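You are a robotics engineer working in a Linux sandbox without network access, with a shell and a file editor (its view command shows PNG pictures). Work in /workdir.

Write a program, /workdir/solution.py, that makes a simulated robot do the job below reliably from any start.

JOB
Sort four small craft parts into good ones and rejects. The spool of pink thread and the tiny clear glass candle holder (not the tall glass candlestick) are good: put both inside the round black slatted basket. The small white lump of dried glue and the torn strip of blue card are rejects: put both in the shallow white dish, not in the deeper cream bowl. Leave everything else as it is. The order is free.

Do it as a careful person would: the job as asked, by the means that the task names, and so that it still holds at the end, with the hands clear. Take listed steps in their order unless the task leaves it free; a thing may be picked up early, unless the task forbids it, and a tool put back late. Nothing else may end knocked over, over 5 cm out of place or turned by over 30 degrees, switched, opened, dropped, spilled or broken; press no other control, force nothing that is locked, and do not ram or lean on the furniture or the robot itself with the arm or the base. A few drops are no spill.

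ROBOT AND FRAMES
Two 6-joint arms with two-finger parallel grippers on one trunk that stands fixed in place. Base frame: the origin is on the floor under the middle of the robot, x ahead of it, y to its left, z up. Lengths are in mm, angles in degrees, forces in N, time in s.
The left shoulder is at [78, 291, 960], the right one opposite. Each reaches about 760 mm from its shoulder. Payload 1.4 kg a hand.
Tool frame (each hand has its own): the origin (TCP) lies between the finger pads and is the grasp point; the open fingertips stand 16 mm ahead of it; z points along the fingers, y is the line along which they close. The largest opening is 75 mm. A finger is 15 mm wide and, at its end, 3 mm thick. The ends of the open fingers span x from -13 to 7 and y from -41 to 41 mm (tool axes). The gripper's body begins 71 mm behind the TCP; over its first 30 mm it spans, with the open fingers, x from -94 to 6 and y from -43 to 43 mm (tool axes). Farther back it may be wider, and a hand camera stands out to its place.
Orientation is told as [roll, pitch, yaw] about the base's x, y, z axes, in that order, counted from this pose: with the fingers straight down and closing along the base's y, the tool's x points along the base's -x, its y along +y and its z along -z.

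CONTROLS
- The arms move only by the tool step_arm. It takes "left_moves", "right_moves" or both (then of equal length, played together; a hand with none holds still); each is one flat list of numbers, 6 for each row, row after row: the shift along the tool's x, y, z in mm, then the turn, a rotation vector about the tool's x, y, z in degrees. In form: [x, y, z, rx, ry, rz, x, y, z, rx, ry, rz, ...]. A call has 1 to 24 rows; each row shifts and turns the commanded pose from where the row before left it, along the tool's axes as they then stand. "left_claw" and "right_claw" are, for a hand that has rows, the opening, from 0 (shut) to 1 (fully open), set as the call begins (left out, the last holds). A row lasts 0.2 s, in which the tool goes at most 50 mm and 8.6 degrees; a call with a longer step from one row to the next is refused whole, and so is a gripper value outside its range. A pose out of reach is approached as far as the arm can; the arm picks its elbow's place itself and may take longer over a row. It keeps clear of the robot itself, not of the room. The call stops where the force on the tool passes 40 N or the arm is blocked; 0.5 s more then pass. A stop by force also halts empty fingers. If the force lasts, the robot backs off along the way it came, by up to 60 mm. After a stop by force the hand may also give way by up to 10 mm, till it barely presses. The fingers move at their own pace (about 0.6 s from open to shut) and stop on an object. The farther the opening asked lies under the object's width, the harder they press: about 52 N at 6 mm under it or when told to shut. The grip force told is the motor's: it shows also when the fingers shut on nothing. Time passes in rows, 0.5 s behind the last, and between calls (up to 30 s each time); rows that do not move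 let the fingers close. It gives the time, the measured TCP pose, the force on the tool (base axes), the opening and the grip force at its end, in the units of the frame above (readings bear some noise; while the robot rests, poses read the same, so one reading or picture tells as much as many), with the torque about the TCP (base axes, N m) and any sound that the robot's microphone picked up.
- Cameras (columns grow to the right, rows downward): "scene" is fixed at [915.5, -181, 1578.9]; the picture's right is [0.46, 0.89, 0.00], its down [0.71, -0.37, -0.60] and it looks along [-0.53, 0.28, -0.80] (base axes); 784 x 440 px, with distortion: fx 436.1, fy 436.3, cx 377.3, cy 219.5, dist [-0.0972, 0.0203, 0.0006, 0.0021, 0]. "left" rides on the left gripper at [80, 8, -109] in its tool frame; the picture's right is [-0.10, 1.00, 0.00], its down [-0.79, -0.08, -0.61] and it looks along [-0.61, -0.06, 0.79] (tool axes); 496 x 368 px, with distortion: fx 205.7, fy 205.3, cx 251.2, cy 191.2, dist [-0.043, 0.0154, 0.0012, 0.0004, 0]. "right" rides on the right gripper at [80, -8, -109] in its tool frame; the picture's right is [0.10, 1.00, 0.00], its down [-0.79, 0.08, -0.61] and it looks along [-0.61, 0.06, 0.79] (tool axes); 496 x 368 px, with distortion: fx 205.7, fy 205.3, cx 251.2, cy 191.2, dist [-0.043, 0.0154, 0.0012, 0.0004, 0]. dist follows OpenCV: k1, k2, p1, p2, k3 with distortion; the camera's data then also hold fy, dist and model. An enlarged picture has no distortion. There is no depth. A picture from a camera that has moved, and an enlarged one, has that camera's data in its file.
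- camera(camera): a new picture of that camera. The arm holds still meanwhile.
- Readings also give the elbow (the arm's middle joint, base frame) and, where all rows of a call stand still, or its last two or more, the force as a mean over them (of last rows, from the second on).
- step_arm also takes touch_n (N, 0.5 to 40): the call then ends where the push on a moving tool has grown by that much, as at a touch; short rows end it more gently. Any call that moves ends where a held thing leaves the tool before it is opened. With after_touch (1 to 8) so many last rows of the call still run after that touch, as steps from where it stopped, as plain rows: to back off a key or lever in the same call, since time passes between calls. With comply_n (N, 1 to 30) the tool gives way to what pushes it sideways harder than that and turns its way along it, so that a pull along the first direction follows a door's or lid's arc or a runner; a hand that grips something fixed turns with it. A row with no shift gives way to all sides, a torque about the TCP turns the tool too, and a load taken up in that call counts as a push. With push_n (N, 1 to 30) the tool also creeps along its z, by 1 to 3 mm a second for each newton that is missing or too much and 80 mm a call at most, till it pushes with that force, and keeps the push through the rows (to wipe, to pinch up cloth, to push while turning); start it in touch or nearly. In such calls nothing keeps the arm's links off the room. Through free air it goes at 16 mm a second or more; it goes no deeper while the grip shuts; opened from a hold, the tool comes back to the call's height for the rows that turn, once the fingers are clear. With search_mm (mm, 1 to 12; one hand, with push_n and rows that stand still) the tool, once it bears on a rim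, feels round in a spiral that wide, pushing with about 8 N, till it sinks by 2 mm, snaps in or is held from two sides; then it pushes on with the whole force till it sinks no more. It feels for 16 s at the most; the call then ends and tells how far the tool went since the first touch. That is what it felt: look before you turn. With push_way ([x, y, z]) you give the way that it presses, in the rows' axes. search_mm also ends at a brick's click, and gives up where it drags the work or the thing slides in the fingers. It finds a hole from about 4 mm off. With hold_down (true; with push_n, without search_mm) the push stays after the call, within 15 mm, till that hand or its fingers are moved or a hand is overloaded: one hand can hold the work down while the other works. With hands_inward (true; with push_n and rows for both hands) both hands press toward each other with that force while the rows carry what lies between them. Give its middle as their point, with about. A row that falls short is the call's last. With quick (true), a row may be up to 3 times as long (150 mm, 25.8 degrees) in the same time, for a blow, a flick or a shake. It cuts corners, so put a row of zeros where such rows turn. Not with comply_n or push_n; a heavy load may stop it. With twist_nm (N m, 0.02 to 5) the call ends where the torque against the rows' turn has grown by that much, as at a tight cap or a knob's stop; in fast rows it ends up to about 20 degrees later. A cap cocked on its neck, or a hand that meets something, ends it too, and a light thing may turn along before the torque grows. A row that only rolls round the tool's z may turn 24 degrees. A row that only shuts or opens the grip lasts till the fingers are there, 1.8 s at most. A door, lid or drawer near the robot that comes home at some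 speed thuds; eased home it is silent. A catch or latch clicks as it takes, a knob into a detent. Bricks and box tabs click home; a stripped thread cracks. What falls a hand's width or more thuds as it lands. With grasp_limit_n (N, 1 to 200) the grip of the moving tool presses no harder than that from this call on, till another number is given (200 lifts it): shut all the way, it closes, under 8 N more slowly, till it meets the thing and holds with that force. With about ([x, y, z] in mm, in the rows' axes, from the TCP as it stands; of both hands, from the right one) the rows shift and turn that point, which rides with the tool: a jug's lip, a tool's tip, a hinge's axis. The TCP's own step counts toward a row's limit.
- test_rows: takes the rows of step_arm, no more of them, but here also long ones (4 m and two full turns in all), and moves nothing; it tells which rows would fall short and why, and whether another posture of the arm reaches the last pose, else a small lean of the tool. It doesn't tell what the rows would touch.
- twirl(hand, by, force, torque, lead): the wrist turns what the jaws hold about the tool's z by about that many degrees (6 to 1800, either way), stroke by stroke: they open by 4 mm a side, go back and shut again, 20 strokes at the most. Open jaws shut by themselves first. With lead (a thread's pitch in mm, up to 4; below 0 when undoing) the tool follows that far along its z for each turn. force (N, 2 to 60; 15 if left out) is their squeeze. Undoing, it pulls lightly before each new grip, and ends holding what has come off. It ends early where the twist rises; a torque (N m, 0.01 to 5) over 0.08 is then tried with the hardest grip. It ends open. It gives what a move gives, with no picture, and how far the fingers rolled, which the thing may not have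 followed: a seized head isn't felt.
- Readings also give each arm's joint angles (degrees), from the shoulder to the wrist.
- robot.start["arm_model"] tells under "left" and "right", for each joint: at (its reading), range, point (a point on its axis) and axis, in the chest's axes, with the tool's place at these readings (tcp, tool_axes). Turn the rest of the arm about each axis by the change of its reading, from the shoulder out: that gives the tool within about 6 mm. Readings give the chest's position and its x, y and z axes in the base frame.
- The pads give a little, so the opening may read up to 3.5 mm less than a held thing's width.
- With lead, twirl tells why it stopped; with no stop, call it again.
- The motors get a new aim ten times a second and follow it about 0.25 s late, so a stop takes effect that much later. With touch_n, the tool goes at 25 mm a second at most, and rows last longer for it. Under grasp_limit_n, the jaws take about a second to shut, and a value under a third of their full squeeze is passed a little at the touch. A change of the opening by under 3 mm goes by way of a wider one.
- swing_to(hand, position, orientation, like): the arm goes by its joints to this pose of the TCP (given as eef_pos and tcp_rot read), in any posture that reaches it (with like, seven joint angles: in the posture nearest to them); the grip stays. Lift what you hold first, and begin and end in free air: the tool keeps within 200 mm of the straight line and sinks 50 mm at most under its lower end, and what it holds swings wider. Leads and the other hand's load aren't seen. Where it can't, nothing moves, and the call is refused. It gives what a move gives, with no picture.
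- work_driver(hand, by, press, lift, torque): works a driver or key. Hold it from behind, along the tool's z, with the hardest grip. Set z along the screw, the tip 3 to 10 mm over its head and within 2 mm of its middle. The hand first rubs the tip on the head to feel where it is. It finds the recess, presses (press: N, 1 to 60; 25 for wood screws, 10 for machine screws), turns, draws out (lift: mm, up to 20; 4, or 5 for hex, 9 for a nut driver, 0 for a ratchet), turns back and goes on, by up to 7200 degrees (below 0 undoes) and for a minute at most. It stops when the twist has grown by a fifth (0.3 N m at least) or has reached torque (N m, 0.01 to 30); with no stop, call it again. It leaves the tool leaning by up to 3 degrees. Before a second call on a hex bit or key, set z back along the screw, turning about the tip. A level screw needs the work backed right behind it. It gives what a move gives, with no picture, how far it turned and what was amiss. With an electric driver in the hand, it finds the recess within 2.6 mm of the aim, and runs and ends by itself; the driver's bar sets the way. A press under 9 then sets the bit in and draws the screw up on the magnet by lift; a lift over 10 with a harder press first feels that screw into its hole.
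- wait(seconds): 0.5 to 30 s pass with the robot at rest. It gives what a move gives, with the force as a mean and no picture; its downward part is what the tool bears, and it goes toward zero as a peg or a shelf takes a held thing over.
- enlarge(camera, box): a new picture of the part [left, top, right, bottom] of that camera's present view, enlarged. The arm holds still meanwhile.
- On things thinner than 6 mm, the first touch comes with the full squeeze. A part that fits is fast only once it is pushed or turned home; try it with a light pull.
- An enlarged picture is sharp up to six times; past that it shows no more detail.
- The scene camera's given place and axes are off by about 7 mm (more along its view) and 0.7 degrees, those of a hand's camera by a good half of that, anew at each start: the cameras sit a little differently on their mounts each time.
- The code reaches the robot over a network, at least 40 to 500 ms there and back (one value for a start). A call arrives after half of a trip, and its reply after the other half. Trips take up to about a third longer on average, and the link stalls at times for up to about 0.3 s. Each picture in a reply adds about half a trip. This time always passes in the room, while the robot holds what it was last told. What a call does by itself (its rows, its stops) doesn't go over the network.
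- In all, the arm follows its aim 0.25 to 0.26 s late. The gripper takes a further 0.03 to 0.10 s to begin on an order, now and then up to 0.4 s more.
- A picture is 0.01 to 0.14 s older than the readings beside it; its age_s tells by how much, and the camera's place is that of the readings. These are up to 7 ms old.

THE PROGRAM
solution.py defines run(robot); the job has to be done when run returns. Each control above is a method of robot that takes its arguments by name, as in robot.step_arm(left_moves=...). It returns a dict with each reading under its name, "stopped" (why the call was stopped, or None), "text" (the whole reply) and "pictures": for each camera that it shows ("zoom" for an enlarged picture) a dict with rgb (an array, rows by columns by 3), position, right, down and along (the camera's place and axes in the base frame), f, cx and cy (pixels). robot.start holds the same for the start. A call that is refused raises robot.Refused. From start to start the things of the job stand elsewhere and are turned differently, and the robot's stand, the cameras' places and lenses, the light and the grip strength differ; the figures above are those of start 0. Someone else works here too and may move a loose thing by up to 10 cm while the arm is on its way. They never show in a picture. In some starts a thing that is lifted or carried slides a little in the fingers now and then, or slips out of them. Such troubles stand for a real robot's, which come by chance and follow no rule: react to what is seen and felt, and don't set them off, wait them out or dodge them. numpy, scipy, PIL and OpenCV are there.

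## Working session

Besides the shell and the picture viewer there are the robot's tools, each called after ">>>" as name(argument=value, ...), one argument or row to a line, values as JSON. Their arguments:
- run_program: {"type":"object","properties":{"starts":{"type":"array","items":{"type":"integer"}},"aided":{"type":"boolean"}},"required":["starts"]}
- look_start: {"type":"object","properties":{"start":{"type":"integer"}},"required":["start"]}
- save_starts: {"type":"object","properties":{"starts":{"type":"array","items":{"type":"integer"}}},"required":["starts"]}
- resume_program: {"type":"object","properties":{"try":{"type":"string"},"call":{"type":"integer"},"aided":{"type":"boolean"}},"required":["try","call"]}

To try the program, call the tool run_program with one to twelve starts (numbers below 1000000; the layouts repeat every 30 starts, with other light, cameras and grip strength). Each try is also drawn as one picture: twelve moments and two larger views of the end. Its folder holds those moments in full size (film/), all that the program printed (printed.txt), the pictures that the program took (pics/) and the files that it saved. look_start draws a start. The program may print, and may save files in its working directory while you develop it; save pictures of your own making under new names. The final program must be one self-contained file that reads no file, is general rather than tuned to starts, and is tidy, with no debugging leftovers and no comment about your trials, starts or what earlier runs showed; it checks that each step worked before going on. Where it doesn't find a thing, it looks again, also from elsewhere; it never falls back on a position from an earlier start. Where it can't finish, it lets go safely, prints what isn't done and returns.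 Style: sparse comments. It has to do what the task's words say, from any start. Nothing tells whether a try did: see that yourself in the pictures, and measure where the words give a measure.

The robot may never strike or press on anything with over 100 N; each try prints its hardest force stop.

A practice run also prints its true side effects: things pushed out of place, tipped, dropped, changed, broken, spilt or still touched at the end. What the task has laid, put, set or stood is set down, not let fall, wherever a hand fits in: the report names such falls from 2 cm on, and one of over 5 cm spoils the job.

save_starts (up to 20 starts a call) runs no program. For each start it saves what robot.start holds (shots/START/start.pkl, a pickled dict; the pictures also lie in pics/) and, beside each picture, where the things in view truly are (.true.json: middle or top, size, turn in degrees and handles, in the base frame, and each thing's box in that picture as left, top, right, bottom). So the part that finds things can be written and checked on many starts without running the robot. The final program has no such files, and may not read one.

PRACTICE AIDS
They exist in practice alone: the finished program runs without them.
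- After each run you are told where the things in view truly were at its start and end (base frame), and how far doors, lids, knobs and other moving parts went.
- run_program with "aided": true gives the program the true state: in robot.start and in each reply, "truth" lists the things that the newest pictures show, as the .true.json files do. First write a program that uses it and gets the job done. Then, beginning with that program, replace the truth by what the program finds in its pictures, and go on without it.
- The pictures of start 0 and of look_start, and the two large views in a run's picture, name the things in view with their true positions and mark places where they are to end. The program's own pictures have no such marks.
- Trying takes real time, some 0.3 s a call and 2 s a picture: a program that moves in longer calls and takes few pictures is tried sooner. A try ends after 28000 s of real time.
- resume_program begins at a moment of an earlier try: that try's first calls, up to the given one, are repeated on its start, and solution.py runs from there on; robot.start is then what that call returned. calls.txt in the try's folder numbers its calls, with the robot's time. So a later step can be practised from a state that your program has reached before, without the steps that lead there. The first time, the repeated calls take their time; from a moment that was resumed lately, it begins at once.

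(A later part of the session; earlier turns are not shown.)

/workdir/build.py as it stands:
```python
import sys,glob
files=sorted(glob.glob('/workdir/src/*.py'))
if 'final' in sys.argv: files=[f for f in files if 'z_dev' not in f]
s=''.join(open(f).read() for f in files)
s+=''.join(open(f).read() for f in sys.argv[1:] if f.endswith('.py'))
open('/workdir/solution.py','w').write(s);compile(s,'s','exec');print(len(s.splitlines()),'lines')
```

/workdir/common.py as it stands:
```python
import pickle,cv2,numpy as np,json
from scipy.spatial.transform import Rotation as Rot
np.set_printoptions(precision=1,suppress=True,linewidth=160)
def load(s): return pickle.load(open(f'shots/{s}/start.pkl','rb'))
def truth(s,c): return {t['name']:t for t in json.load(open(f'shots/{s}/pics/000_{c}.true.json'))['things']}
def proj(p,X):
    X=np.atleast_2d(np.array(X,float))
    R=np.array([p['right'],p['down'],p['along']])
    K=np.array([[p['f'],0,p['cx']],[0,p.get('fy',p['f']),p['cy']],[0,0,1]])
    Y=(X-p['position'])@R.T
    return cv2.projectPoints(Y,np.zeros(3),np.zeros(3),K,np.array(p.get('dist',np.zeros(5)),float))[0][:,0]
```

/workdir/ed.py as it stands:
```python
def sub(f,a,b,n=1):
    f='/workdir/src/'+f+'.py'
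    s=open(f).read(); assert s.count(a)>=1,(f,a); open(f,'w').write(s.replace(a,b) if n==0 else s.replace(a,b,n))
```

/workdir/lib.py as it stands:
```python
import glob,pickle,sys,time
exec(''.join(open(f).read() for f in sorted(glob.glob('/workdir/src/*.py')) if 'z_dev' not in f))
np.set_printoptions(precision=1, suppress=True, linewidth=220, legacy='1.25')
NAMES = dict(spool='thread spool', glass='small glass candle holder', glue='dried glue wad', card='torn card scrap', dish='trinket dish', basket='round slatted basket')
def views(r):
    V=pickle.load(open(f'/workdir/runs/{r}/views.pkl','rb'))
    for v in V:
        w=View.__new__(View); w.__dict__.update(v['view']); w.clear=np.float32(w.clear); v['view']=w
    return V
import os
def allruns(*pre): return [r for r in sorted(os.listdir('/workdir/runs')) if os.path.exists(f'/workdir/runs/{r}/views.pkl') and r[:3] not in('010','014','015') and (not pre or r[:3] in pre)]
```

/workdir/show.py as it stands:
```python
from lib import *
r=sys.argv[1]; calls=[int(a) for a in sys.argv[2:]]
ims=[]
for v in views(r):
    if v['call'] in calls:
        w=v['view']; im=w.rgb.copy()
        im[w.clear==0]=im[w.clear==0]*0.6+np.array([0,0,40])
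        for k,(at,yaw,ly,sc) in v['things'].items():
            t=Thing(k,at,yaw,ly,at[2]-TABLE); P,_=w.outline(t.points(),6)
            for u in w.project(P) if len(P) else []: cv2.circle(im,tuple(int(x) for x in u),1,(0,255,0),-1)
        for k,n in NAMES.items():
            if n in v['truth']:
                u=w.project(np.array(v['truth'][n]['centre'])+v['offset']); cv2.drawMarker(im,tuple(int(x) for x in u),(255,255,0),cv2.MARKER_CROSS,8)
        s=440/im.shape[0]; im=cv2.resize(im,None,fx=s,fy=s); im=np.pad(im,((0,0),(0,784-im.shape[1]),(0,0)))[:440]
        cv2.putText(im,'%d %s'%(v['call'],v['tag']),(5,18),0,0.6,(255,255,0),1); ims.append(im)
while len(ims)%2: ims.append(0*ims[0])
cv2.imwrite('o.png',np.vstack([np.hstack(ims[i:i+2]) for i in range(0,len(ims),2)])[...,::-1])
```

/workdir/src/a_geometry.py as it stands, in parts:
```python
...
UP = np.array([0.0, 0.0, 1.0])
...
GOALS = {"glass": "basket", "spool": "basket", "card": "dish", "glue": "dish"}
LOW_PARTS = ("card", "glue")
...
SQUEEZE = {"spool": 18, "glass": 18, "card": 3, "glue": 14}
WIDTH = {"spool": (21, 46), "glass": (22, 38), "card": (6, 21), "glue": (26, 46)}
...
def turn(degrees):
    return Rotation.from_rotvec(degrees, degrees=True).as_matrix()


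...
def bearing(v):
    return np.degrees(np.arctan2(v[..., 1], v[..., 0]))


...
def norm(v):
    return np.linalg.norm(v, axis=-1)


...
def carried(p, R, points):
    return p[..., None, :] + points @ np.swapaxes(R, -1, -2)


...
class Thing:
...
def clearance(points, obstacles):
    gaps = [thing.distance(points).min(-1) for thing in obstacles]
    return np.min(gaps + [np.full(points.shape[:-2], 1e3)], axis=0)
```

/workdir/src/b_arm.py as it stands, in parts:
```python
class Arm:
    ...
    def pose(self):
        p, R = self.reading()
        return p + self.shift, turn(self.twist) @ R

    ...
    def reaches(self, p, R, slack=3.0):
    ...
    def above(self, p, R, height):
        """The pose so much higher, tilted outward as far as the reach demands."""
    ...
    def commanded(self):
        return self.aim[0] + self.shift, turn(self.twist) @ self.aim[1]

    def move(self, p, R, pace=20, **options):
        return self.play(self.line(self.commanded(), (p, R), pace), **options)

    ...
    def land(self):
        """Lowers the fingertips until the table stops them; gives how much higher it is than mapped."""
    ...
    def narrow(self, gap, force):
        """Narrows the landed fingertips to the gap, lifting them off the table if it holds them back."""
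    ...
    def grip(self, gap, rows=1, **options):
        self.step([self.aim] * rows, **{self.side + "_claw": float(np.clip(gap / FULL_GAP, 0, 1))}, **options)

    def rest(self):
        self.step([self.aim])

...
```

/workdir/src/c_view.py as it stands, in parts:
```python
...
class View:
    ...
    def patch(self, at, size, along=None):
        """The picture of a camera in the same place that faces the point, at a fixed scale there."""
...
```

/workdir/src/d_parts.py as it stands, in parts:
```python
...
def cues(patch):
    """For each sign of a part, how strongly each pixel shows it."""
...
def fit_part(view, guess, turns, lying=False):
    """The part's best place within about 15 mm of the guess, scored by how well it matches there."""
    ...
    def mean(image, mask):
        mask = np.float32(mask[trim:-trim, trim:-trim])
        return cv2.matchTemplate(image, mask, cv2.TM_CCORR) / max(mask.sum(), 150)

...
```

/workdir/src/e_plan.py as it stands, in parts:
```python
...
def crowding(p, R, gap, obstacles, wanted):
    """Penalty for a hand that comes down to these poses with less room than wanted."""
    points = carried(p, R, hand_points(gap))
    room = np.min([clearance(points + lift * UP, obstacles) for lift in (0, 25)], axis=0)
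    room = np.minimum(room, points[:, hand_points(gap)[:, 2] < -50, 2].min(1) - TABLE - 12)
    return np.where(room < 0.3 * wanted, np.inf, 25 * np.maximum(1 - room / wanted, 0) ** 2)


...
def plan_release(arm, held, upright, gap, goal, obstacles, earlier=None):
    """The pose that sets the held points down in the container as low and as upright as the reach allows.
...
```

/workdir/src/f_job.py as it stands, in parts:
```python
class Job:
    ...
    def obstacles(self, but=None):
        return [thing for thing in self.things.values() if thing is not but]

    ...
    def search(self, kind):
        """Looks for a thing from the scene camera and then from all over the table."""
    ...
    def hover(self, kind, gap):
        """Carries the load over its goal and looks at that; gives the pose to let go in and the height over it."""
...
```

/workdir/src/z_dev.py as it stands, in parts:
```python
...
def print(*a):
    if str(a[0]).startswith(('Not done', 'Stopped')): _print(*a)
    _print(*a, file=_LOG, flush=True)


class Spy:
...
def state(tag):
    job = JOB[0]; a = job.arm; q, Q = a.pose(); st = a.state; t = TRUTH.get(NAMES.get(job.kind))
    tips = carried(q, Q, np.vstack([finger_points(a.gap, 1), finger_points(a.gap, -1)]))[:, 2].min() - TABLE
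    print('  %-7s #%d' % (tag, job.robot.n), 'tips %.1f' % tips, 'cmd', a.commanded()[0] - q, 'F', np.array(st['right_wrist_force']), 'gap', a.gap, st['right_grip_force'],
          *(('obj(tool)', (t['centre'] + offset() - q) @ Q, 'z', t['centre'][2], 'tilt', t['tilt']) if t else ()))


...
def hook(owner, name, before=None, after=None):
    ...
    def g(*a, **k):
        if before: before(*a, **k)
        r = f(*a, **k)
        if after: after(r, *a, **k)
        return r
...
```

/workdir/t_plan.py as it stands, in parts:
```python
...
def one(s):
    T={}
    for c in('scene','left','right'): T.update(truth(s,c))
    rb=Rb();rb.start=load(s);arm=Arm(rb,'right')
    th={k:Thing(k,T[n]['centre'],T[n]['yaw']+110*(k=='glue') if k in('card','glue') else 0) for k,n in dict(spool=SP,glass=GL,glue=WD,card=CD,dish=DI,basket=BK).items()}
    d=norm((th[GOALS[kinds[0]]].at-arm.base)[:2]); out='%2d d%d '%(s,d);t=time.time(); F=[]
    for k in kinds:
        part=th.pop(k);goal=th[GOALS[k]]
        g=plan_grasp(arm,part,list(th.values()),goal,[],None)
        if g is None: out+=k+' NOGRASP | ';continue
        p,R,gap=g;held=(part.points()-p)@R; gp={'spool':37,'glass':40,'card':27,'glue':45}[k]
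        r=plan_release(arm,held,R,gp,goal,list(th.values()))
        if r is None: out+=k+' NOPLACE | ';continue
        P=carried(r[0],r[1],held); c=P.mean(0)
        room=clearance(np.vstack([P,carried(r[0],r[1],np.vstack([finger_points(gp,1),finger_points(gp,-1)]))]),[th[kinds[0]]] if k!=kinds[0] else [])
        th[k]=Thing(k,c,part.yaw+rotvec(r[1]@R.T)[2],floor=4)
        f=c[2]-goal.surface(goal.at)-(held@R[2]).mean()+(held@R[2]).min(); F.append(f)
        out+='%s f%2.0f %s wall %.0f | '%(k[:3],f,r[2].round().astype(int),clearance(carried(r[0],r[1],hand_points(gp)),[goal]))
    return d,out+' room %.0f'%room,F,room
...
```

View /workdir/o.png

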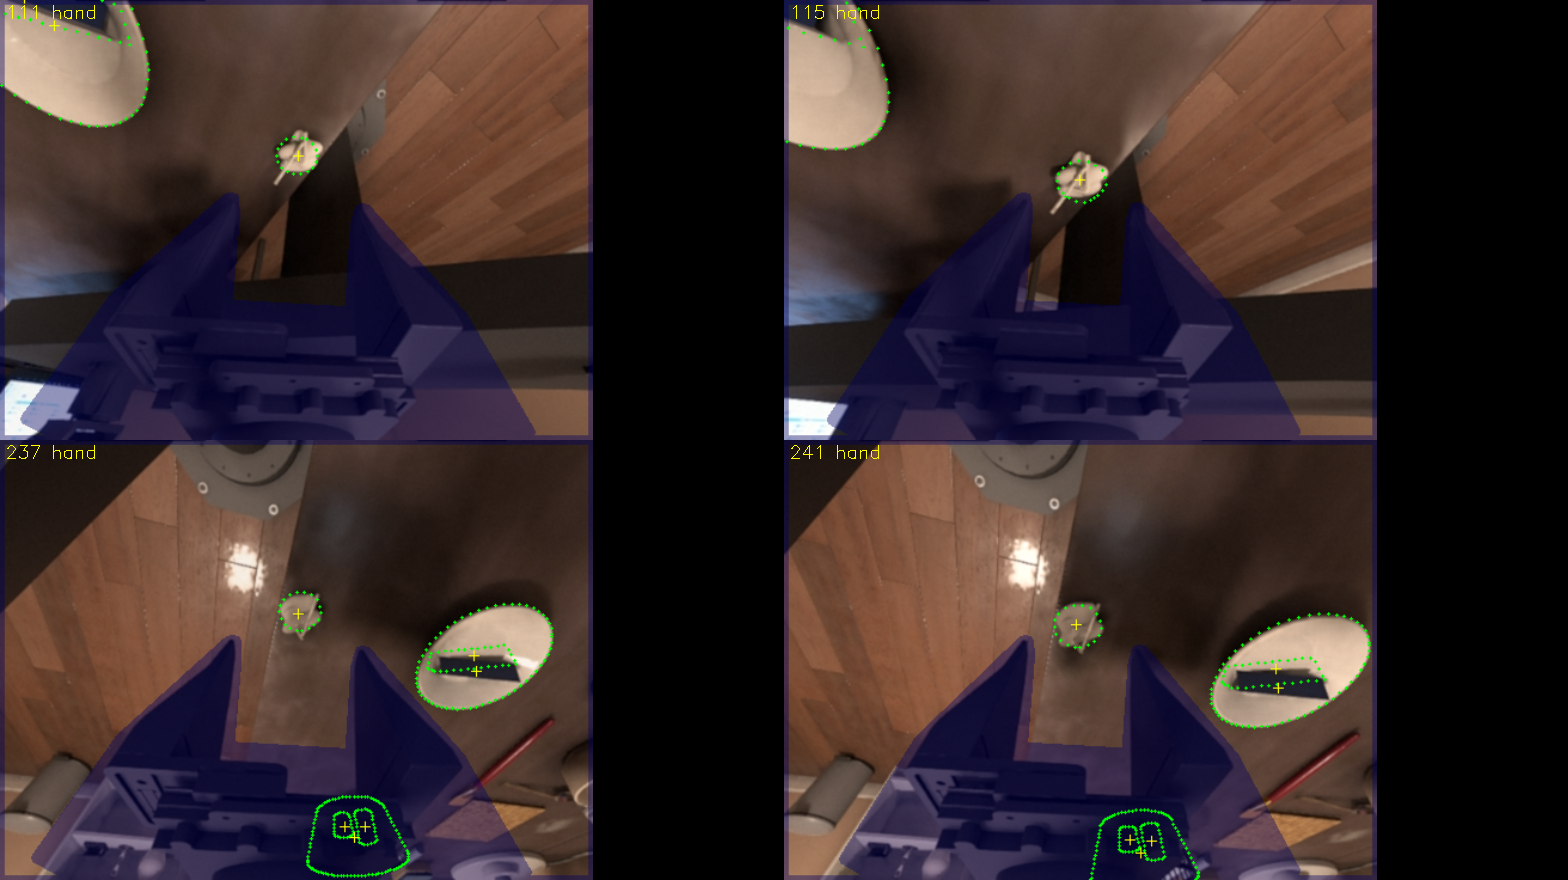

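```bash
cd /workdir && python3 - <<'E'
from ed import sub
sub('b_arm','''    def narrow(self, gap, force):
        """Narrows the landed fingertips to the gap, lifting them off the table if it holds them back."""
        self.grip(gap, 7, grasp_limit_n=force)
        if self.gap > gap + 1.5:
            top = self.pose()[0][2] + 2.5
            for _ in range(9):
                if self.gap > gap + 1.5 and self.pose()[0][2] < top:
                    p, R = self.commanded()
                    self.move(p + 3.5 * UP, R, pace=2)
            self.land()
''','''    def squeeze(self, gap, widest, force):
        """Closes the fingers, easing them up while the table or its edge holds them wider; true if it did."""
        self.grip(gap, 7, grasp_limit_n=force)
        held_back, top = self.gap > widest, self.pose()[0][2] + 3.5
        for _ in range(9):
            if self.gap > widest and self.pose()[0][2] < top:
                p, R = self.commanded()
                self.move(p + 3.5 * UP, R, pace=2)
        if held_back:
            self.rest()
        return held_back
''')
sub('f_job','''        arm.narrow(WIDTH[kind][1] + 2, SQUEEZE[kind])
''','''        if arm.squeeze(WIDTH[kind][1] + 2, WIDTH[kind][1] + 3.5, SQUEEZE[kind]):
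            arm.land()
''')
sub('f_job','''        arm.grip(0, 7, grasp_limit_n=SQUEEZE[kind])
        for _ in range(2):''','''        arm.squeeze(0, WIDTH[kind][1], SQUEEZE[kind])
        for _ in range(2):''')
sub('z_dev',"""hook(Arm, 'narrow', lambda a, *g: setattr(a, 'n0', 0), lambda r, a, *g: a.n0 > 0 and state('! eased'))""","""hook(Arm, 'squeeze', None, lambda r, a, *g: r and state('! eased'))""")
sub('e_plan','''def plan_release(arm, held, upright, gap, goal, obstacles, earlier=None):
    """The pose that sets the held points down in the container as low and as upright as the reach allows.

    Also gives the search's parameters; handed in again as `earlier`, they are only refined.
    """''','''def plan_release(arm, held, upright, gap, goal, obstacles, blocked, earlier=None):
    """The pose that sets the held points down in the container as low and as upright as the reach allows.

    It shuns the blocked spots. Also gives the search's parameters; handed in as `earlier`, they are only refined.
    """''')
sub('e_plan','''    aside = 0 if sorted_parts else 12
''','''    aside = 0 if sorted_parts else 12
    off_wall, apart = (9, 14) if goal.kind == "basket" else (6, 6)
''')
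sub('e_plan','''        cost += 0.8 * np.maximum(aside - sideways, 0) + 0.05 * np.hypot(out, left)
''','''        cost += 0.8 * np.maximum(aside - sideways, 0) + 0.05 * np.hypot(out, left)
        cost += 0.4 * np.maximum(2 * aside - np.hypot(out, left), 0) * (goal.kind == "basket")
        cost += sum(0.7 * np.maximum(25 - norm((spot - other)[:, :2]), 0) for other in blocked)
''')
sub('e_plan','''            beside = np.clip(6 - clearance(inside, sorted_parts), 0, 12)
            return crowding(p[i], R[i], gap, others, 9 if goal.kind == "basket" else 6) + 0.2 * beside ** 2''','''            beside = np.clip(1 - clearance(inside, sorted_parts) / apart, 0, 2)
            return crowding(p[i], R[i], gap, others, off_wall) + 1.3 * apart * beside ** 2''')
sub('f_job','''    def hover(self, kind, gap):''','''    def hover(self, kind, gap, blocked):''')
sub('f_job','''        def plan(earlier=None):
            return plan_release(arm, self.load, self.source[1], gap, self.things[GOALS[kind]], self.obstacles(), earlier)

        goal, first = self.things[GOALS[kind]], plan()
        if first is None:''','''        goal = self.things[GOALS[kind]]

        def plan(earlier=None):
            return plan_release(arm, self.load, self.source[1], gap, goal, self.obstacles(), blocked, earlier)

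        first = plan()
        if first is None:''')
sub('f_job','''        arm = self.arm

        goal = self.things[GOALS[kind]]
''','''        arm, goal = self.arm, self.things[GOALS[kind]]
''')
sub('f_job','''        gap = arm.gap + 10
''','''        gap, blocked = arm.gap + 10, []
''')
sub('f_job','''            pose = self.hover(kind, gap)
''','''            goal, pose = self.things[GOALS[kind]], self.hover(kind, gap, blocked)
''')
sub('f_job','''                arm.move(*arm.above(*arm.pose(), 40), pace=10)
''','''                if self.things[goal.kind] is goal:
                    blocked.append(carried(*pose[:2], self.load).mean(0))
                arm.move(*arm.above(*arm.pose(), 40), pace=10)
''')
sub('b_arm','''    def reaches(self, p, R, slack=3.0):
''','''    def reaches(self, p, R, slack=3.0, bent=0.0):
''')
sub('b_arm','(stretch < 515.5 - slack)','(stretch < 515.5 - slack - bent)')
sub('b_arm','''            if self.reaches(p, turn(extra * axis) @ R):''','''            if self.reaches(p, turn(extra * axis) @ R, bent=min(height / 5, 5)):''')
E
sed -i 's/list(th.values()))$/list(th.values()),[])/; s/goal,\[\],None),\[\])/goal,[],None)/' t_plan.py; grep -n "plan_release\|plan_grasp" t_plan.py; export OMP_NUM_THREADS=1; python3 t_plan.py glass,spool | tail -31; python3 t_plan.py card,glue
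```

```text
19:        g=plan_grasp(arm,part,list(th.values()),goal,[],None)
22:        r=plan_release(arm,held,R,gp,goal,list(th.values()),[])
18 d582 gla f 0 [ 8 15 -1  1  0] wall 8 | spo f 0 [-23 -13  32  -2   0] wall 9 |  room 12
 5 d615 gla f 1 [18 15  4  5  0] wall 10 | spo f 0 [-20  -5  11   0   0] wall 9 |  room 13
 7 d623 gla f 2 [20 14  2  7  0] wall 10 | spo f 0 [-21   0   3   0   0] wall 9 |  room 14
 6 d623 gla f 2 [22 11 -1  7  0] wall 12 | spo f 0 [-19  -2   0   0   0] wall 9 |  room 13
 4 d623 gla f 2 [22 11 -1  7  0] wall 12 | spo f 0 [-19  -2   0   0   0] wall 9 |  room 13
13 d623 gla f 2 [22 11 -1  7  0] wall 12 | spo f 0 [-19  -2   0   0   0] wall 9 |  room 13
10 d641 gla f 1 [21 12 -1  6  0] wall 9 | spo f 0 [-19  -1   2  -1   0] wall 8 |  room 13
14 d646 gla f 2 [23 13  2  8  0] wall 9 | spo f 0 [-18  -1   2   0   0] wall 9 |  room 13
15 d647 gla f 2 [22 13  0  8  0] wall 8 | spo f 0 [-18   0  -1   0   0] wall 9 |  room 12
 3 d654 gla f 1 [21 11 -3  5  0] wall 8 | spo f 1 [-18   0   1  -4   0] wall 9 |  room 13
20 d660 gla f 2 [28 11 -1  8  0] wall 8 | spo f 0 [-13  -1   0  -1   0] wall 9 |  room 13
 1 d664 gla f 2 [23 -9  7  8  0] wall 7 | spo f 0 [-17   2  -6  -2   0] wall 7 |  room 12
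 0 d670 gla f 2 [31  8 -3  7  0] wall 7 | spo f 1 [-10   0   0  -2   0] wall 8 |  room 13
12 d672 gla f 2 [35 -8  5  9  0] wall 7 | spo f 0 [-6  0  1 -1  0] wall 9 |  room 13
17 d684 gla f 2 [29 -5  2 10  0] wall 6 | spo f 0 [-10   0   0   0   0] wall 6 |  room 9
26 d686 gla f 2 [24  0 -9 10  0] wall 7 | spo f 6 [-17  -1   3  -1   6] wall 8 |  room 11
25 d694 gla f13 [ 24   6 -13  13  10] wall 7 | spo f 8 [-18   1  -2   1   8] wall 7 |  room 13
 2 d697 gla f14 [25 -6 11 14 12] wall 7 | spo f 9 [-17   0   0   2   9] wall 7 |  room 12
16 d704 gla f15 [ 22   6 -11  15  12] wall 6 | spo f14 [-21  -2   3   3  13] wall 8 |  room 13
23 d708 gla f20 [ 23   7 -13  17  17] wall 6 | spo f13 [-22  -1   2   3  13] wall 7 |  room 14
 9 d708 gla f16 [20  6 -7 15 13] wall 6 | spo f13 [-22  -1   2   3  13] wall 7 |  room 12
27 d708 gla f20 [22  6 -7 16 16] wall 7 | spo f14 [-20   0  -1   4  13] wall 7 |  room 11
 8 d712 gla f22 [22 -8 11 18 18] wall 6 | spo f14 [-21   1  -3   5  13] wall 6 |  room 12
21 d714 gla f25 [21 -8 11 18 21] wall 7 | spo f15 [-20   0   0   1  14] wall 7 |  room 11
19 d735 gla f34 [-16  12   1  12  32] wall 6 | spo f23 [10 -9  6 21 19] wall 8 |  room 11
11 d753 gla f35 [-20 -10   6  17  32] wall 4 | spo f32 [ -3  22 -10  24  28] wall 7 |  room 12
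22 d753 gla f36 [-16 -13  10  19  32] wall 4 | spo f34 [-27  24 -18  17  31] wall 8 |  room 11
28 d753 gla f36 [-14 -14  10  20  32] wall 4 | spo f32 [-17  26 -14  20  29] wall 7 |  room 11
24 d754 gla f35 [-15 -13   7  19  32] wall 3 | spo f35 [-18  26  -1   9  33] wall 8 |  room 12
29 d765 gla f40 [-24  12  -6  19  36] wall 4 | spo f35 [-41  12  -9  15  32] wall 6 |  room 8
falls [12.9 10. ] [39.8 34.8] n>20 [9 6] room [ 8  9 11 11 11 11 11 11 12 12 12 12 12 12 12 12 13 13 13 13 13 13 13 13 13 13 13 13 14 14]
 5 d522 car f 8 [  2 -12   9   0   0] wall 8 | glu f10 [ -4  18 -76   0  10] wall 5 |  room 4
18 d537 car f 9 [  1 -12  -1   2   0] wall 8 | glu f10 [ -2  18 -78   2   9] wall 5 |  room 4
16 d555 car f11 [  0 -12   0   6   0] wall 10 | glu f10 [  2  19 -82   8   8] wall 5 |  room 5
 6 d556 car f10 [ -2 -11 -19   6   0] wall 9 | glu f 8 [12 16 73  9  6] wall 5 |  room 5
17 d558 car f 9 [ -1 -12  -8   1   0] wall 8 | glu f 9 [  1  20 -81   6   8] wall 5 |  room 5
21 d569 car f 7 [11  0 87 12  0] wall 10 | glu f10 [-20  -1   1   6   9] wall 5 |  room 5
 2 d572 car f 7 [12  0 87 12  0] wall 9 | glu f10 [-19   1  -2   6   8] wall 5 |  room 5
13 d585 car f 9 [ -9  -5 -72  11   0] wall 8 | glu f 7 [19  2  9 17  4] wall 5 |  room 5
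 4 d586 car f 9 [ 1 12  2  3  0] wall 9 | glu f 8 [  9 -17  89  15   5] wall 5 |  room 3
 7 d589 car f 9 [-10  -4 -78  11   0] wall 8 | glu f 6 [19  2 11 19  3] wall 5 |  room 5
15 d592 car f10 [-11  -6 -72  12   0] wall 8 | glu f 6 [18  1 11 20  2] wall 5 |  room 5
 1 d596 car f12 [ 2 11 -1 10  0] wall 11 | glu f10 [  2 -20  72  14   7] wall 5 |  room 4
 3 d599 car f11 [ 3 10  2 11  0] wall 11 | glu f11 [  2 -23  71  15   7] wall 5 |  room 5
22 d609 car f10 [-11  -5 -75  14   0] wall 8 | glu f 6 [18  2 11 18  3] wall 5 |  room 4
11 d610 car f10 [-10  -6 -75  14   0] wall 8 | glu f 6 [18  2 11 18  3] wall 5 |  room 4
29 d632 car f13 [  1 -11  -6  14   0] wall 12 | glu f20 [-23   5   0   4  15] wall 10 |  room 3
 0 d633 car f13 [  0 -11  -7  14   0] wall 12 | glu f10 [  3  23 -66  23   5] wall 6 |  room 3
10 d637 car f11 [ 2  9  0 10  0] wall 11 | glu f17 [-17 -17  34  13  11] wall 9 |  room 4
19 d637 car f14 [  0 -11  -4  15   0] wall 13 | glu f11 [  3  23 -65  22   6] wall 6 |  room 4
14 d638 car f14 [  1 -11  -3  15   0] wall 12 | glu f11 [  3  23 -65  22   6] wall 6 |  room 4
25 d639 car f10 [  1 -11  -1   5   0] wall 10 | glu f10 [  0  23 -64  22   5] wall 5 |  room 4
20 d639 car f14 [  1 -11  -3  15   0] wall 12 | glu f17 [10 17 68 33 12] wall 5 |  room 5
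27 d640 car f14 [  2 -11  -2  16   0] wall 12 | glu f10 [  2  24 -64  23   5] wall 6 |  room 3
26 d640 car f11 [ 3 -7 -1 16  0] wall 13 | glu f20 [-21  -5   0   1  17] wall 11 |  room 4
 8 d642 car f14 [ 1 10 -3 16  0] wall 13 | glu f 9 [  0 -24  62  22   4] wall 5 |  room 3
23 d645 car f15 [  2 -11   2  17   0] wall 13 | glu f 9 [ -1  23 -60  22   4] wall 5 |  room 4
12 d645 car f15 [  2 -11   2  17   0] wall 13 | glu f11 [  2  24 -61  23   6] wall 6 |  room 5
 9 d645 car f13 [ 4 -9  4 17  0] wall 13 | glu f11 [  2  24 -66  23   6] wall 6 |  room 4
28 d691 car f15 [  3 -10   2  24   0] wall 14 | glu f17 [-2 14 16 23 13] wall 6 |  room 3
24 d694 car f17 [  2 -12   1  24   0] wall 15 | glu f19 [-15  14   4   5  17] wall 7 |  room 3
falls [11.4 11. ] [17.3 20.2] n>20 [0 2] room [3 3 3 3 3 3 3 4 4 4 4 4 4 4 4 4 4 4 4 5 5 5 5 5 5 5 5 5 5 5]
```

```bash
cd /workdir && sed -n '/PICK card/,$p' runs/028_start323/dev.txt | grep -v "sight\|steer" | cut -c1-170 | head -62; sed -n '1,/picked/p' runs/028_start312/dev.txt | cut -c1-170; python3 show.py 028_start312 9 10 13 14
```

```text
PICK card 315.7 card 0.90 at [475. -89.] yaw 103 err [-0.5  0.7] eyaw -1
  plan tilt 4 yaw 19 roll 77 gap 42 r 465 skew 0
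  look #241 ['basket', 'dish'] twist [-0.3  0.8  2.8] shift [  0.1  -8.6 -14.1] mounts 4
  spot card 0.78 at [481. -96.] yaw 104 err [ 5.5 -6.6] eyaw 0 (close 0.78)
  plan tilt 3 yaw 19 roll 79 gap 42 r 467 skew 0
  look #245 ['basket', 'dish'] twist [-0.   0.7  3. ] shift [  0.5  -8.9 -11. ] mounts 4
  spot card 0.77 at [481. -96.] yaw 103 err [ 5.2 -5.7] eyaw -1 (close 0.77)
  plan tilt 3 yaw 19 roll 78 gap 42 r 467 skew 0
  landed  #251 tips -7.1 cmd [ -5.9  -2.  -18.8] F [-2.8 -1.8  4.7] gap 42.0 0.0 obj(tool) [-9.6  5.4  5.1] z 759.0 tilt 0
  landed  #258 tips -7.1 cmd [ -3.7  -0.7 -19.1] F [-2.6 -1.3  4.1] gap 42.0 0.0 obj(tool) [-2.2  6.1  2.4] z 759.0 tilt 0
  MOVED torn card scrap [488.0, -92.0, 759.0] [502.0, -87.0, 759.0] call 259
  down    #259 tips -7.4 cmd [ -8.3  -2.7 -19. ] F [-3.  -1.9  3.6] gap 23.7 0.0 obj(tool) [-2.9 -3.7  2.7] z 759.0 tilt 0
  shut    #260 tips -6.7 cmd [-10.8  -3.6 -19.7] F [-2.8 -1.8  2.8] gap 16.0 6.8 obj(tool) [-2.4 -1.1  3.2] z 759.0 tilt 0
  picked  #262 tips 41.7 cmd [2.  1.3 1.6] F [ 0.6  0.8 -1.5] gap 15.8 5.1 obj(tool) [-4.3 -0.2  6.3] z 805.0 tilt 0
  fall 13 [ 3.2 -9.1  3.9 18.2  0. ]
  look #264 ['basket', 'dish'] twist [-4.   2.5  3.4] shift [  1.2 -16.3 -15.6] mounts 4
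  fall 13 [  2.3 -10.1   2.7  15.6   0. ]
  lowered #271 tips 20.6 cmd [ -4.3  -1.5 -17.5] F [8.3 6.  3.3] gap 15.3 2.9 obj(tool) [ 0.2  1.2 12.5] z 778.0 tilt 8
  MOVED torn card scrap [599.0, 68.0, 778.0] [593.0, 72.0, 773.0] call 272
  inside card card 0.90 at [575.  76.] yaw 47 err [-5.8  2.3] eyaw 1
PICK glue 382.2 glue 0.94 at [332.  35.] yaw 213 err [-5.8  1. ] eyaw -1
  plan tilt 19 yaw -6 roll -17 gap 64 r 431 skew 0
  look #282 ['basket', 'dish'] twist [-4.1  1.8  2.7] shift [  3.3 -16.2 -12.8] mounts 5
  spot glue 0.98 at [334.  34.] yaw 213 err [-3.2 -0.5] eyaw -1 (close 0.98)
  plan tilt 19 yaw -6 roll -17 gap 64 r 431 skew 0
  look #286 [] twist [-4.1  1.8  2.7] shift [  3.3 -16.2 -12.8] mounts 5
  spot glue 0.86 at [328.  27.] yaw 70 err [-9.7 -6.6] eyaw 36 (close 0.86)
  plan tilt 18 yaw 6 roll 19 gap 64 r 423 skew 0
  look #289 ['dish'] twist [-3.8  1.9  3. ] shift [  3.8 -15.5 -10.7] mounts 5
  spot glue 1.04 at [335.  33.] yaw 213 err [-2.1 -1. ] eyaw -1 (close 1.04)
  plan tilt 19 yaw -6 roll -17 gap 64 r 432 skew 0
  look #292 ['basket'] twist [-4.   2.1  2.5] shift [  4.  -16.  -10.5] mounts 5
  spot glue 0.97 at [335.  36.] yaw 213 err [-2.1  1.5] eyaw -1 (close 0.97)
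  plan tilt 19 yaw -6 roll -17 gap 64 r 434 skew 0
  look #296 [] twist [-4.   2.1  2.5] shift [  4.  -16.  -10.5] mounts 5
  spot glue 0.86 at [329.  30.] yaw 70 err [-8.4 -3.6] eyaw 36 (close 0.86)
  plan tilt 18 yaw 6 roll 18 gap 64 r 426 skew 0
  look #299 ['dish'] twist [-3.9  2.2  2.9] shift [  4.1 -15.3  -9.5] mounts 5
  spot glue 1.02 at [336.  34.] yaw 213 err [-1.9  0.5] eyaw -1 (close 1.02)
  plan tilt 19 yaw -6 roll -17 gap 64 r 433 skew 0
  look #302 ['basket'] twist [-3.9  2.2  2.4] shift [  4.1 -15.8  -9.5] mounts 5
  spot glue 0.96 at [336.  37.] yaw 213 err [-1.5  2.5] eyaw -1 (close 0.96)
  plan tilt 19 yaw -6 roll -17 gap 64 r 435 skew 0
  look #306 [] twist [-3.9  2.2  2.4] shift [  4.1 -15.8  -9.5] mounts 5
  spot glue 1.07 at [335.  38.] yaw 213 err [-2.4  3.6] eyaw -1 (close 1.07)
  ! failed #310 tips 98.2 cmd [0.1 2.3 0.8] F [ 1.9  2.7 -1. ] gap 75.0 0.1 obj(tool) [ 38.9  -3.  102.7] z 756.0 tilt 19
! not inside glue none
SURVEY ['glue']
PICK glue 430.7 glue 0.90 at [332.  35.] yaw 213 err [-5.8  1. ] eyaw -1
  plan tilt 4 yaw -1 roll -16 gap 64 r 431 skew 0
  look #321 ['basket'] twist [-2.7  2.1  2.5] shift [  5.7 -16.3  -8.2] mounts 6
  spot glue 0.98 at [337.  34.] yaw 213 err [-0.8 -0.2] eyaw -1 (close 0.98)
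  plan tilt 4 yaw -1 roll -16 gap 64 r 433 skew 0
  look #325 ['basket'] twist [-2.5  2.2  2.3] shift [  6.9 -16.8  -6.9] mounts 6
  spot glue 1.02 at [337.  35.] yaw 213 err [-0.5  0.8] eyaw -1 (close 1.02)
  plan tilt 4 yaw -1 roll -16 gap 64 r 434 skew 0
  landed  #330 tips -3.1 cmd [ -4.5  -1.8 -15.1] F [-3.1 -3.7  3.4] gap 64.9 0.1 obj(tool) [-0.3 -0.9  7.5] z 756.0 tilt 19
  down    #331 tips -3.0 cmd [ -4.5  -2.8 -15.2] F [-1.7 -1.6  3.8] gap 48.1 0.0 obj(tool) [ 0.3 -1.8  7.5] z 756.0 tilt 19
  shut    #332 tips -2.9 cmd [ -5.1  -2.9 -15.3] F [-1.6 -2.7  2.9] gap 36.1 14.2 obj(tool) [ 0.8 -1.5  7.6] z 756.0 tilt 18
  picked  #334 tips 44.4 cmd [-0.6  2.9  2.6] F [ 1.6  2.3 -1.2] gap 35.9 13.8 obj(tool) [ 0.6 -0.1  9. ] z 802.0 tilt 18
  fall 22 [-15.6   7.6  17.   26.6  17.8]
  look #336 ['basket', 'dish'] twist [-4.3  3.1  3.2] shift [  0.5 -14.6 -14.6] mounts 6
SURVEY ['glass', 'spool', 'card', 'glue']
  sight glass 0.88 at [501.  31.] yaw 0 err [-0.  -2.3]
  sight glass 0.86 at [501.  30.] yaw 0 err [-0.3 -2.5]
  sight spool 0.86 at [456. -24.] yaw 0 err [ 2.3 -2.2]
  sight card 0.89 at [464. -91.] yaw 26 err [ 2.6 -1.5] eyaw 2
  sight card 0.89 at [463. -91.] yaw 26 err [ 2.1 -1.7] eyaw 2
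  sight glass 0.87 at [501.  31.] yaw 0 err [-0.  -2.3]
  sight spool 0.86 at [455. -25.] yaw 0 err [ 1.5 -2.5]
  sight card 0.79 at [463. -91.] yaw 26 err [ 1.8 -1.9] eyaw 2
  sight card 0.79 at [463. -91.] yaw 26 err [ 2.1 -1.7] eyaw 2
  sight glass 0.86 at [501.  31.] yaw 0 err [-0.  -2.3]
  sight spool 0.86 at [456. -24.] yaw 0 err [ 2.3 -2.2]
  sight glue 0.95 at [418.  87.] yaw 287 err [-1.3 -3.7] eyaw -1
  sight glass 0.86 at [501.  31.] yaw 0 err [-0.  -2.3]
  sight spool 0.86 at [455. -25.] yaw 0 err [ 1.5 -2.5]
  sight glue 0.96 at [418.  87.] yaw 287 err [-1.3 -3.7] eyaw -1
OVER [590.7 -38.1 750. ]
  look #9 ['basket', 'dish'] twist [-1.4 -0.5  2.3] shift [-0.5  5.1  2.2] mounts 1
PICK glass 25.4 glass 0.88 at [501.  31.] yaw 0 err [ 0.  -1.9]
  plan tilt 45 yaw 0 roll 0 gap 56 r 551 skew 36
  look #11 ['basket', 'dish'] twist [-2.  -1.4  1.6] shift [-1.7 -1.4 -0.8] mounts 2
  spot glass 0.53 at [504.  43.] yaw 0 err [ 2.7 10.1] (close 0.53)
  plan tilt 45 yaw 0 roll 0 gap 56 r 560 skew 37
  look #15 ['basket', 'dish'] twist [-2.  -1.7  1.8] shift [-1.9 -3.3 -0.2] mounts 2
  spot glass 0.53 at [501.  42.] yaw 0 err [-0.3  8.8] (close 0.53)
  plan tilt 45 yaw 0 roll 0 gap 56 r 557 skew 37
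  down    #19 tips 18.8 cmd [-3.4 -1.7 -7. ] F [0.4 0.9 1.2] gap 56.0 0.0 obj(tool) [17.  -7.4 12.8] z 764.0 tilt 0
  MOVED small glass candle holder [500.0, 26.0, 764.0] [497.0, 31.0, 764.0] call 20
  shut    #20 tips 18.6 cmd [-3.4 -1.8 -6.8] F [0.6 0.2 1.4] gap 29.5 15.8 obj(tool) [16.3 -1.8 13.1] z 764.0 tilt 0
  picked  #22 tips 60.5 cmd [0.1 1.2 8. ] F [ 3.1  1.9 -1.5] gap 29.5 15.6 obj(tool) [17.8 -0.4 13.1] z 805.0 tilt 1
```

```bash
cd /workdir && python3 show.py 028_start312 12 16 && cp o.png o1.png && python3 show.py 028_start323 287 307 && python3 -c "
import cv2,numpy as np
cv2.imwrite('o.png',np.vstack([cv2.imread('o1.png'),cv2.imread('o.png')]))"
```

```text
(no output)
```

View /workdir/o.png

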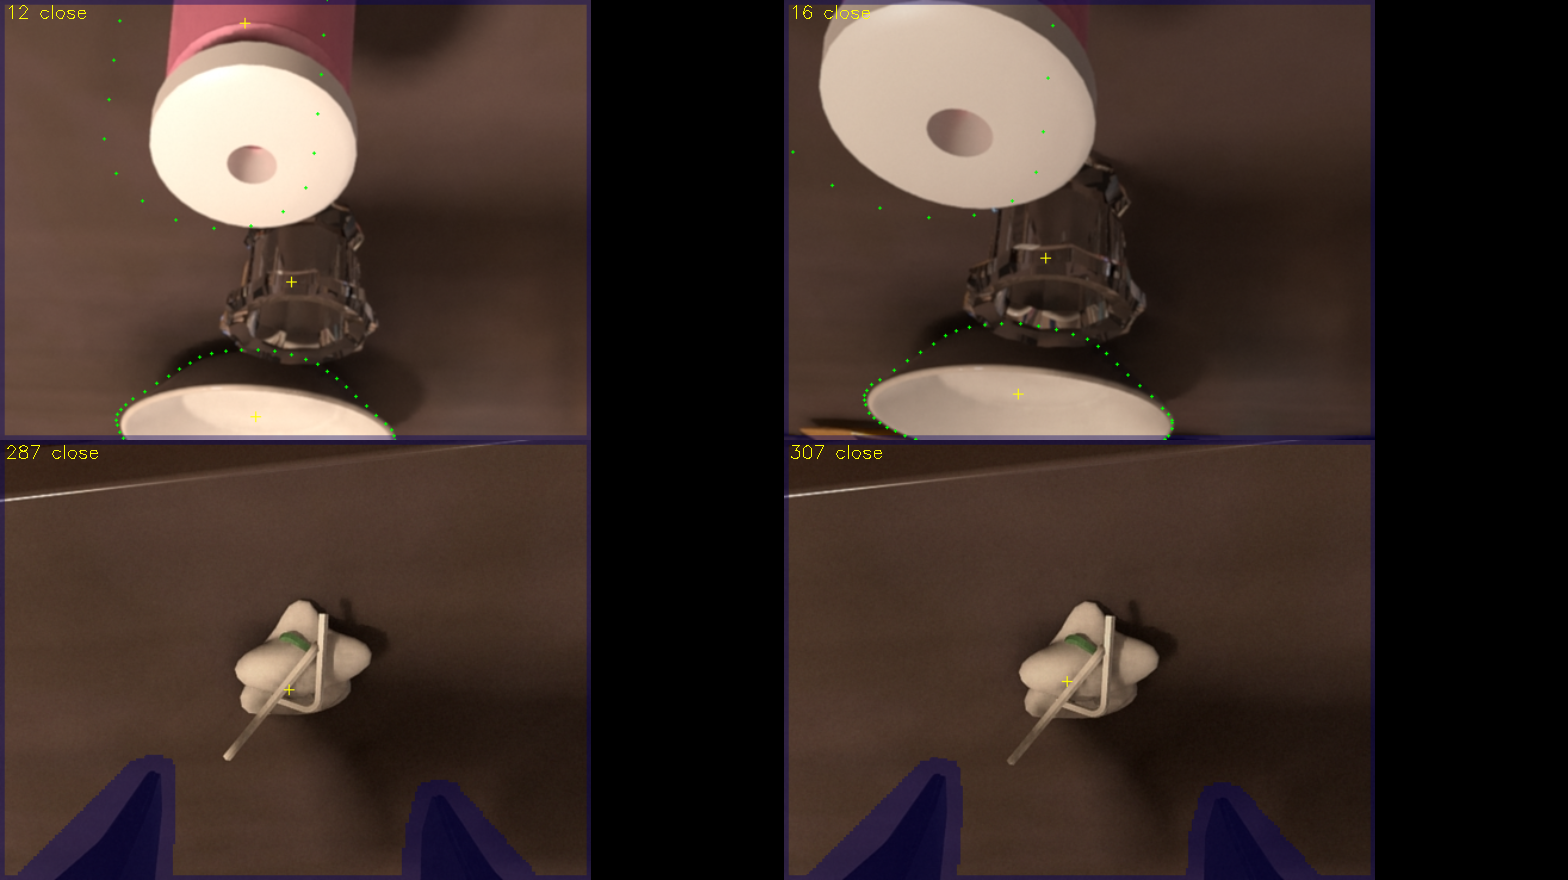

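```bash
cd /workdir && cat > t2.py <<'E'
from lib import *
V=views('028_start323'); T=[]
prev={287:(334,34),307:(336,37)}
for v in V:
    if v['call'] in prev and v['tag']=='close':
        w=v['view']; g=Thing('glue',prev[v['call']],213)
        print(v['call'],[(int(y),round(fit_part(w,g,[y]).score,2)) for y in list(range(60,90,10))+list(range(200,230,3))])
        p=w.patch(g.at+7*UP,110); c=cues(p)
        T.append(np.hstack([p.rgb[...,::-1]]+[np.uint8(255*c[k])[...,None].repeat(3,2) for k in ('pale','thin','vivid')]))
cv2.imwrite('o.png',cv2.resize(np.vstack(T),None,fx=2,fy=2))
E
python3 t2.py
```

```text
287 [(60, 0.54), (70, 0.91), (80, 0.62), (200, 0.63), (203, 0.63), (206, 0.64), (209, 0.78), (212, 0.97), (215, 1.03), (218, 0.91), (221, 0.74), (224, 0.64), (227, 0.56)]
307 [(60, 0.52), (70, 0.9), (80, 0.6), (200, 0.6), (203, 0.6), (206, 0.65), (209, 0.86), (212, 1.04), (215, 1.05), (218, 0.9), (221, 0.73), (224, 0.63), (227, 0.53)]
```

```bash
cd /workdir && python3 - <<'E'
from ed import sub
sub('d_parts','''    turns = np.arange(0, 360 if guess.kind == "glue" else 180, 10)
    upright_turns = turns if guess.kind in LOW_PARTS else [0]
    part = fit_part(view, guess, upright_turns)
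''','''    """The part near the guess, in the turn and posture that match best."""
    turns = np.arange(0, 360, 5) if guess.kind == "glue" else np.arange(0, 180, 10)
    part = fit_part(view, guess, turns if guess.kind in LOW_PARTS else [0])
''')
sub('d_parts','np.arange(-6, 7, 3)','np.arange(-4, 5, 2)')
sub('f_job','''        self.things, self.handled, self.released, self.sorted = {}, set(), set(), set()''','''        self.things, self.released, self.handled, self.sorted = {}, {}, set(), set()''')
sub('f_job','self.released.discard(kind)','self.released.pop(kind, None)')
sub('f_job','''                        self.released.add(kind)
''','''                        p, R = arm.pose()
                        self.released[kind] = Thing(kind, carried(p, R, self.load).mean(0), bearing(R[:, 1]) - 90)
''')
sub('f_job','''            if not self.search(kind):
                return kind in self.released
''','''            if not self.search(kind):
                if kind in self.released:
                    self.things[kind] = self.released[kind]
                return kind in self.released
''')
E
python3 build.py final; awk 'length>120{print FILENAME": "FNR": "length}' src/[a-f]*.py
```

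```text
1214 lines
src/a_geometry.py: 27: 124
src/e_plan.py: 37: 121
src/e_plan.py: 40: 121
src/e_plan.py: 42: 131
src/e_plan.py: 51: 121
src/f_job.py: 69: 124
```

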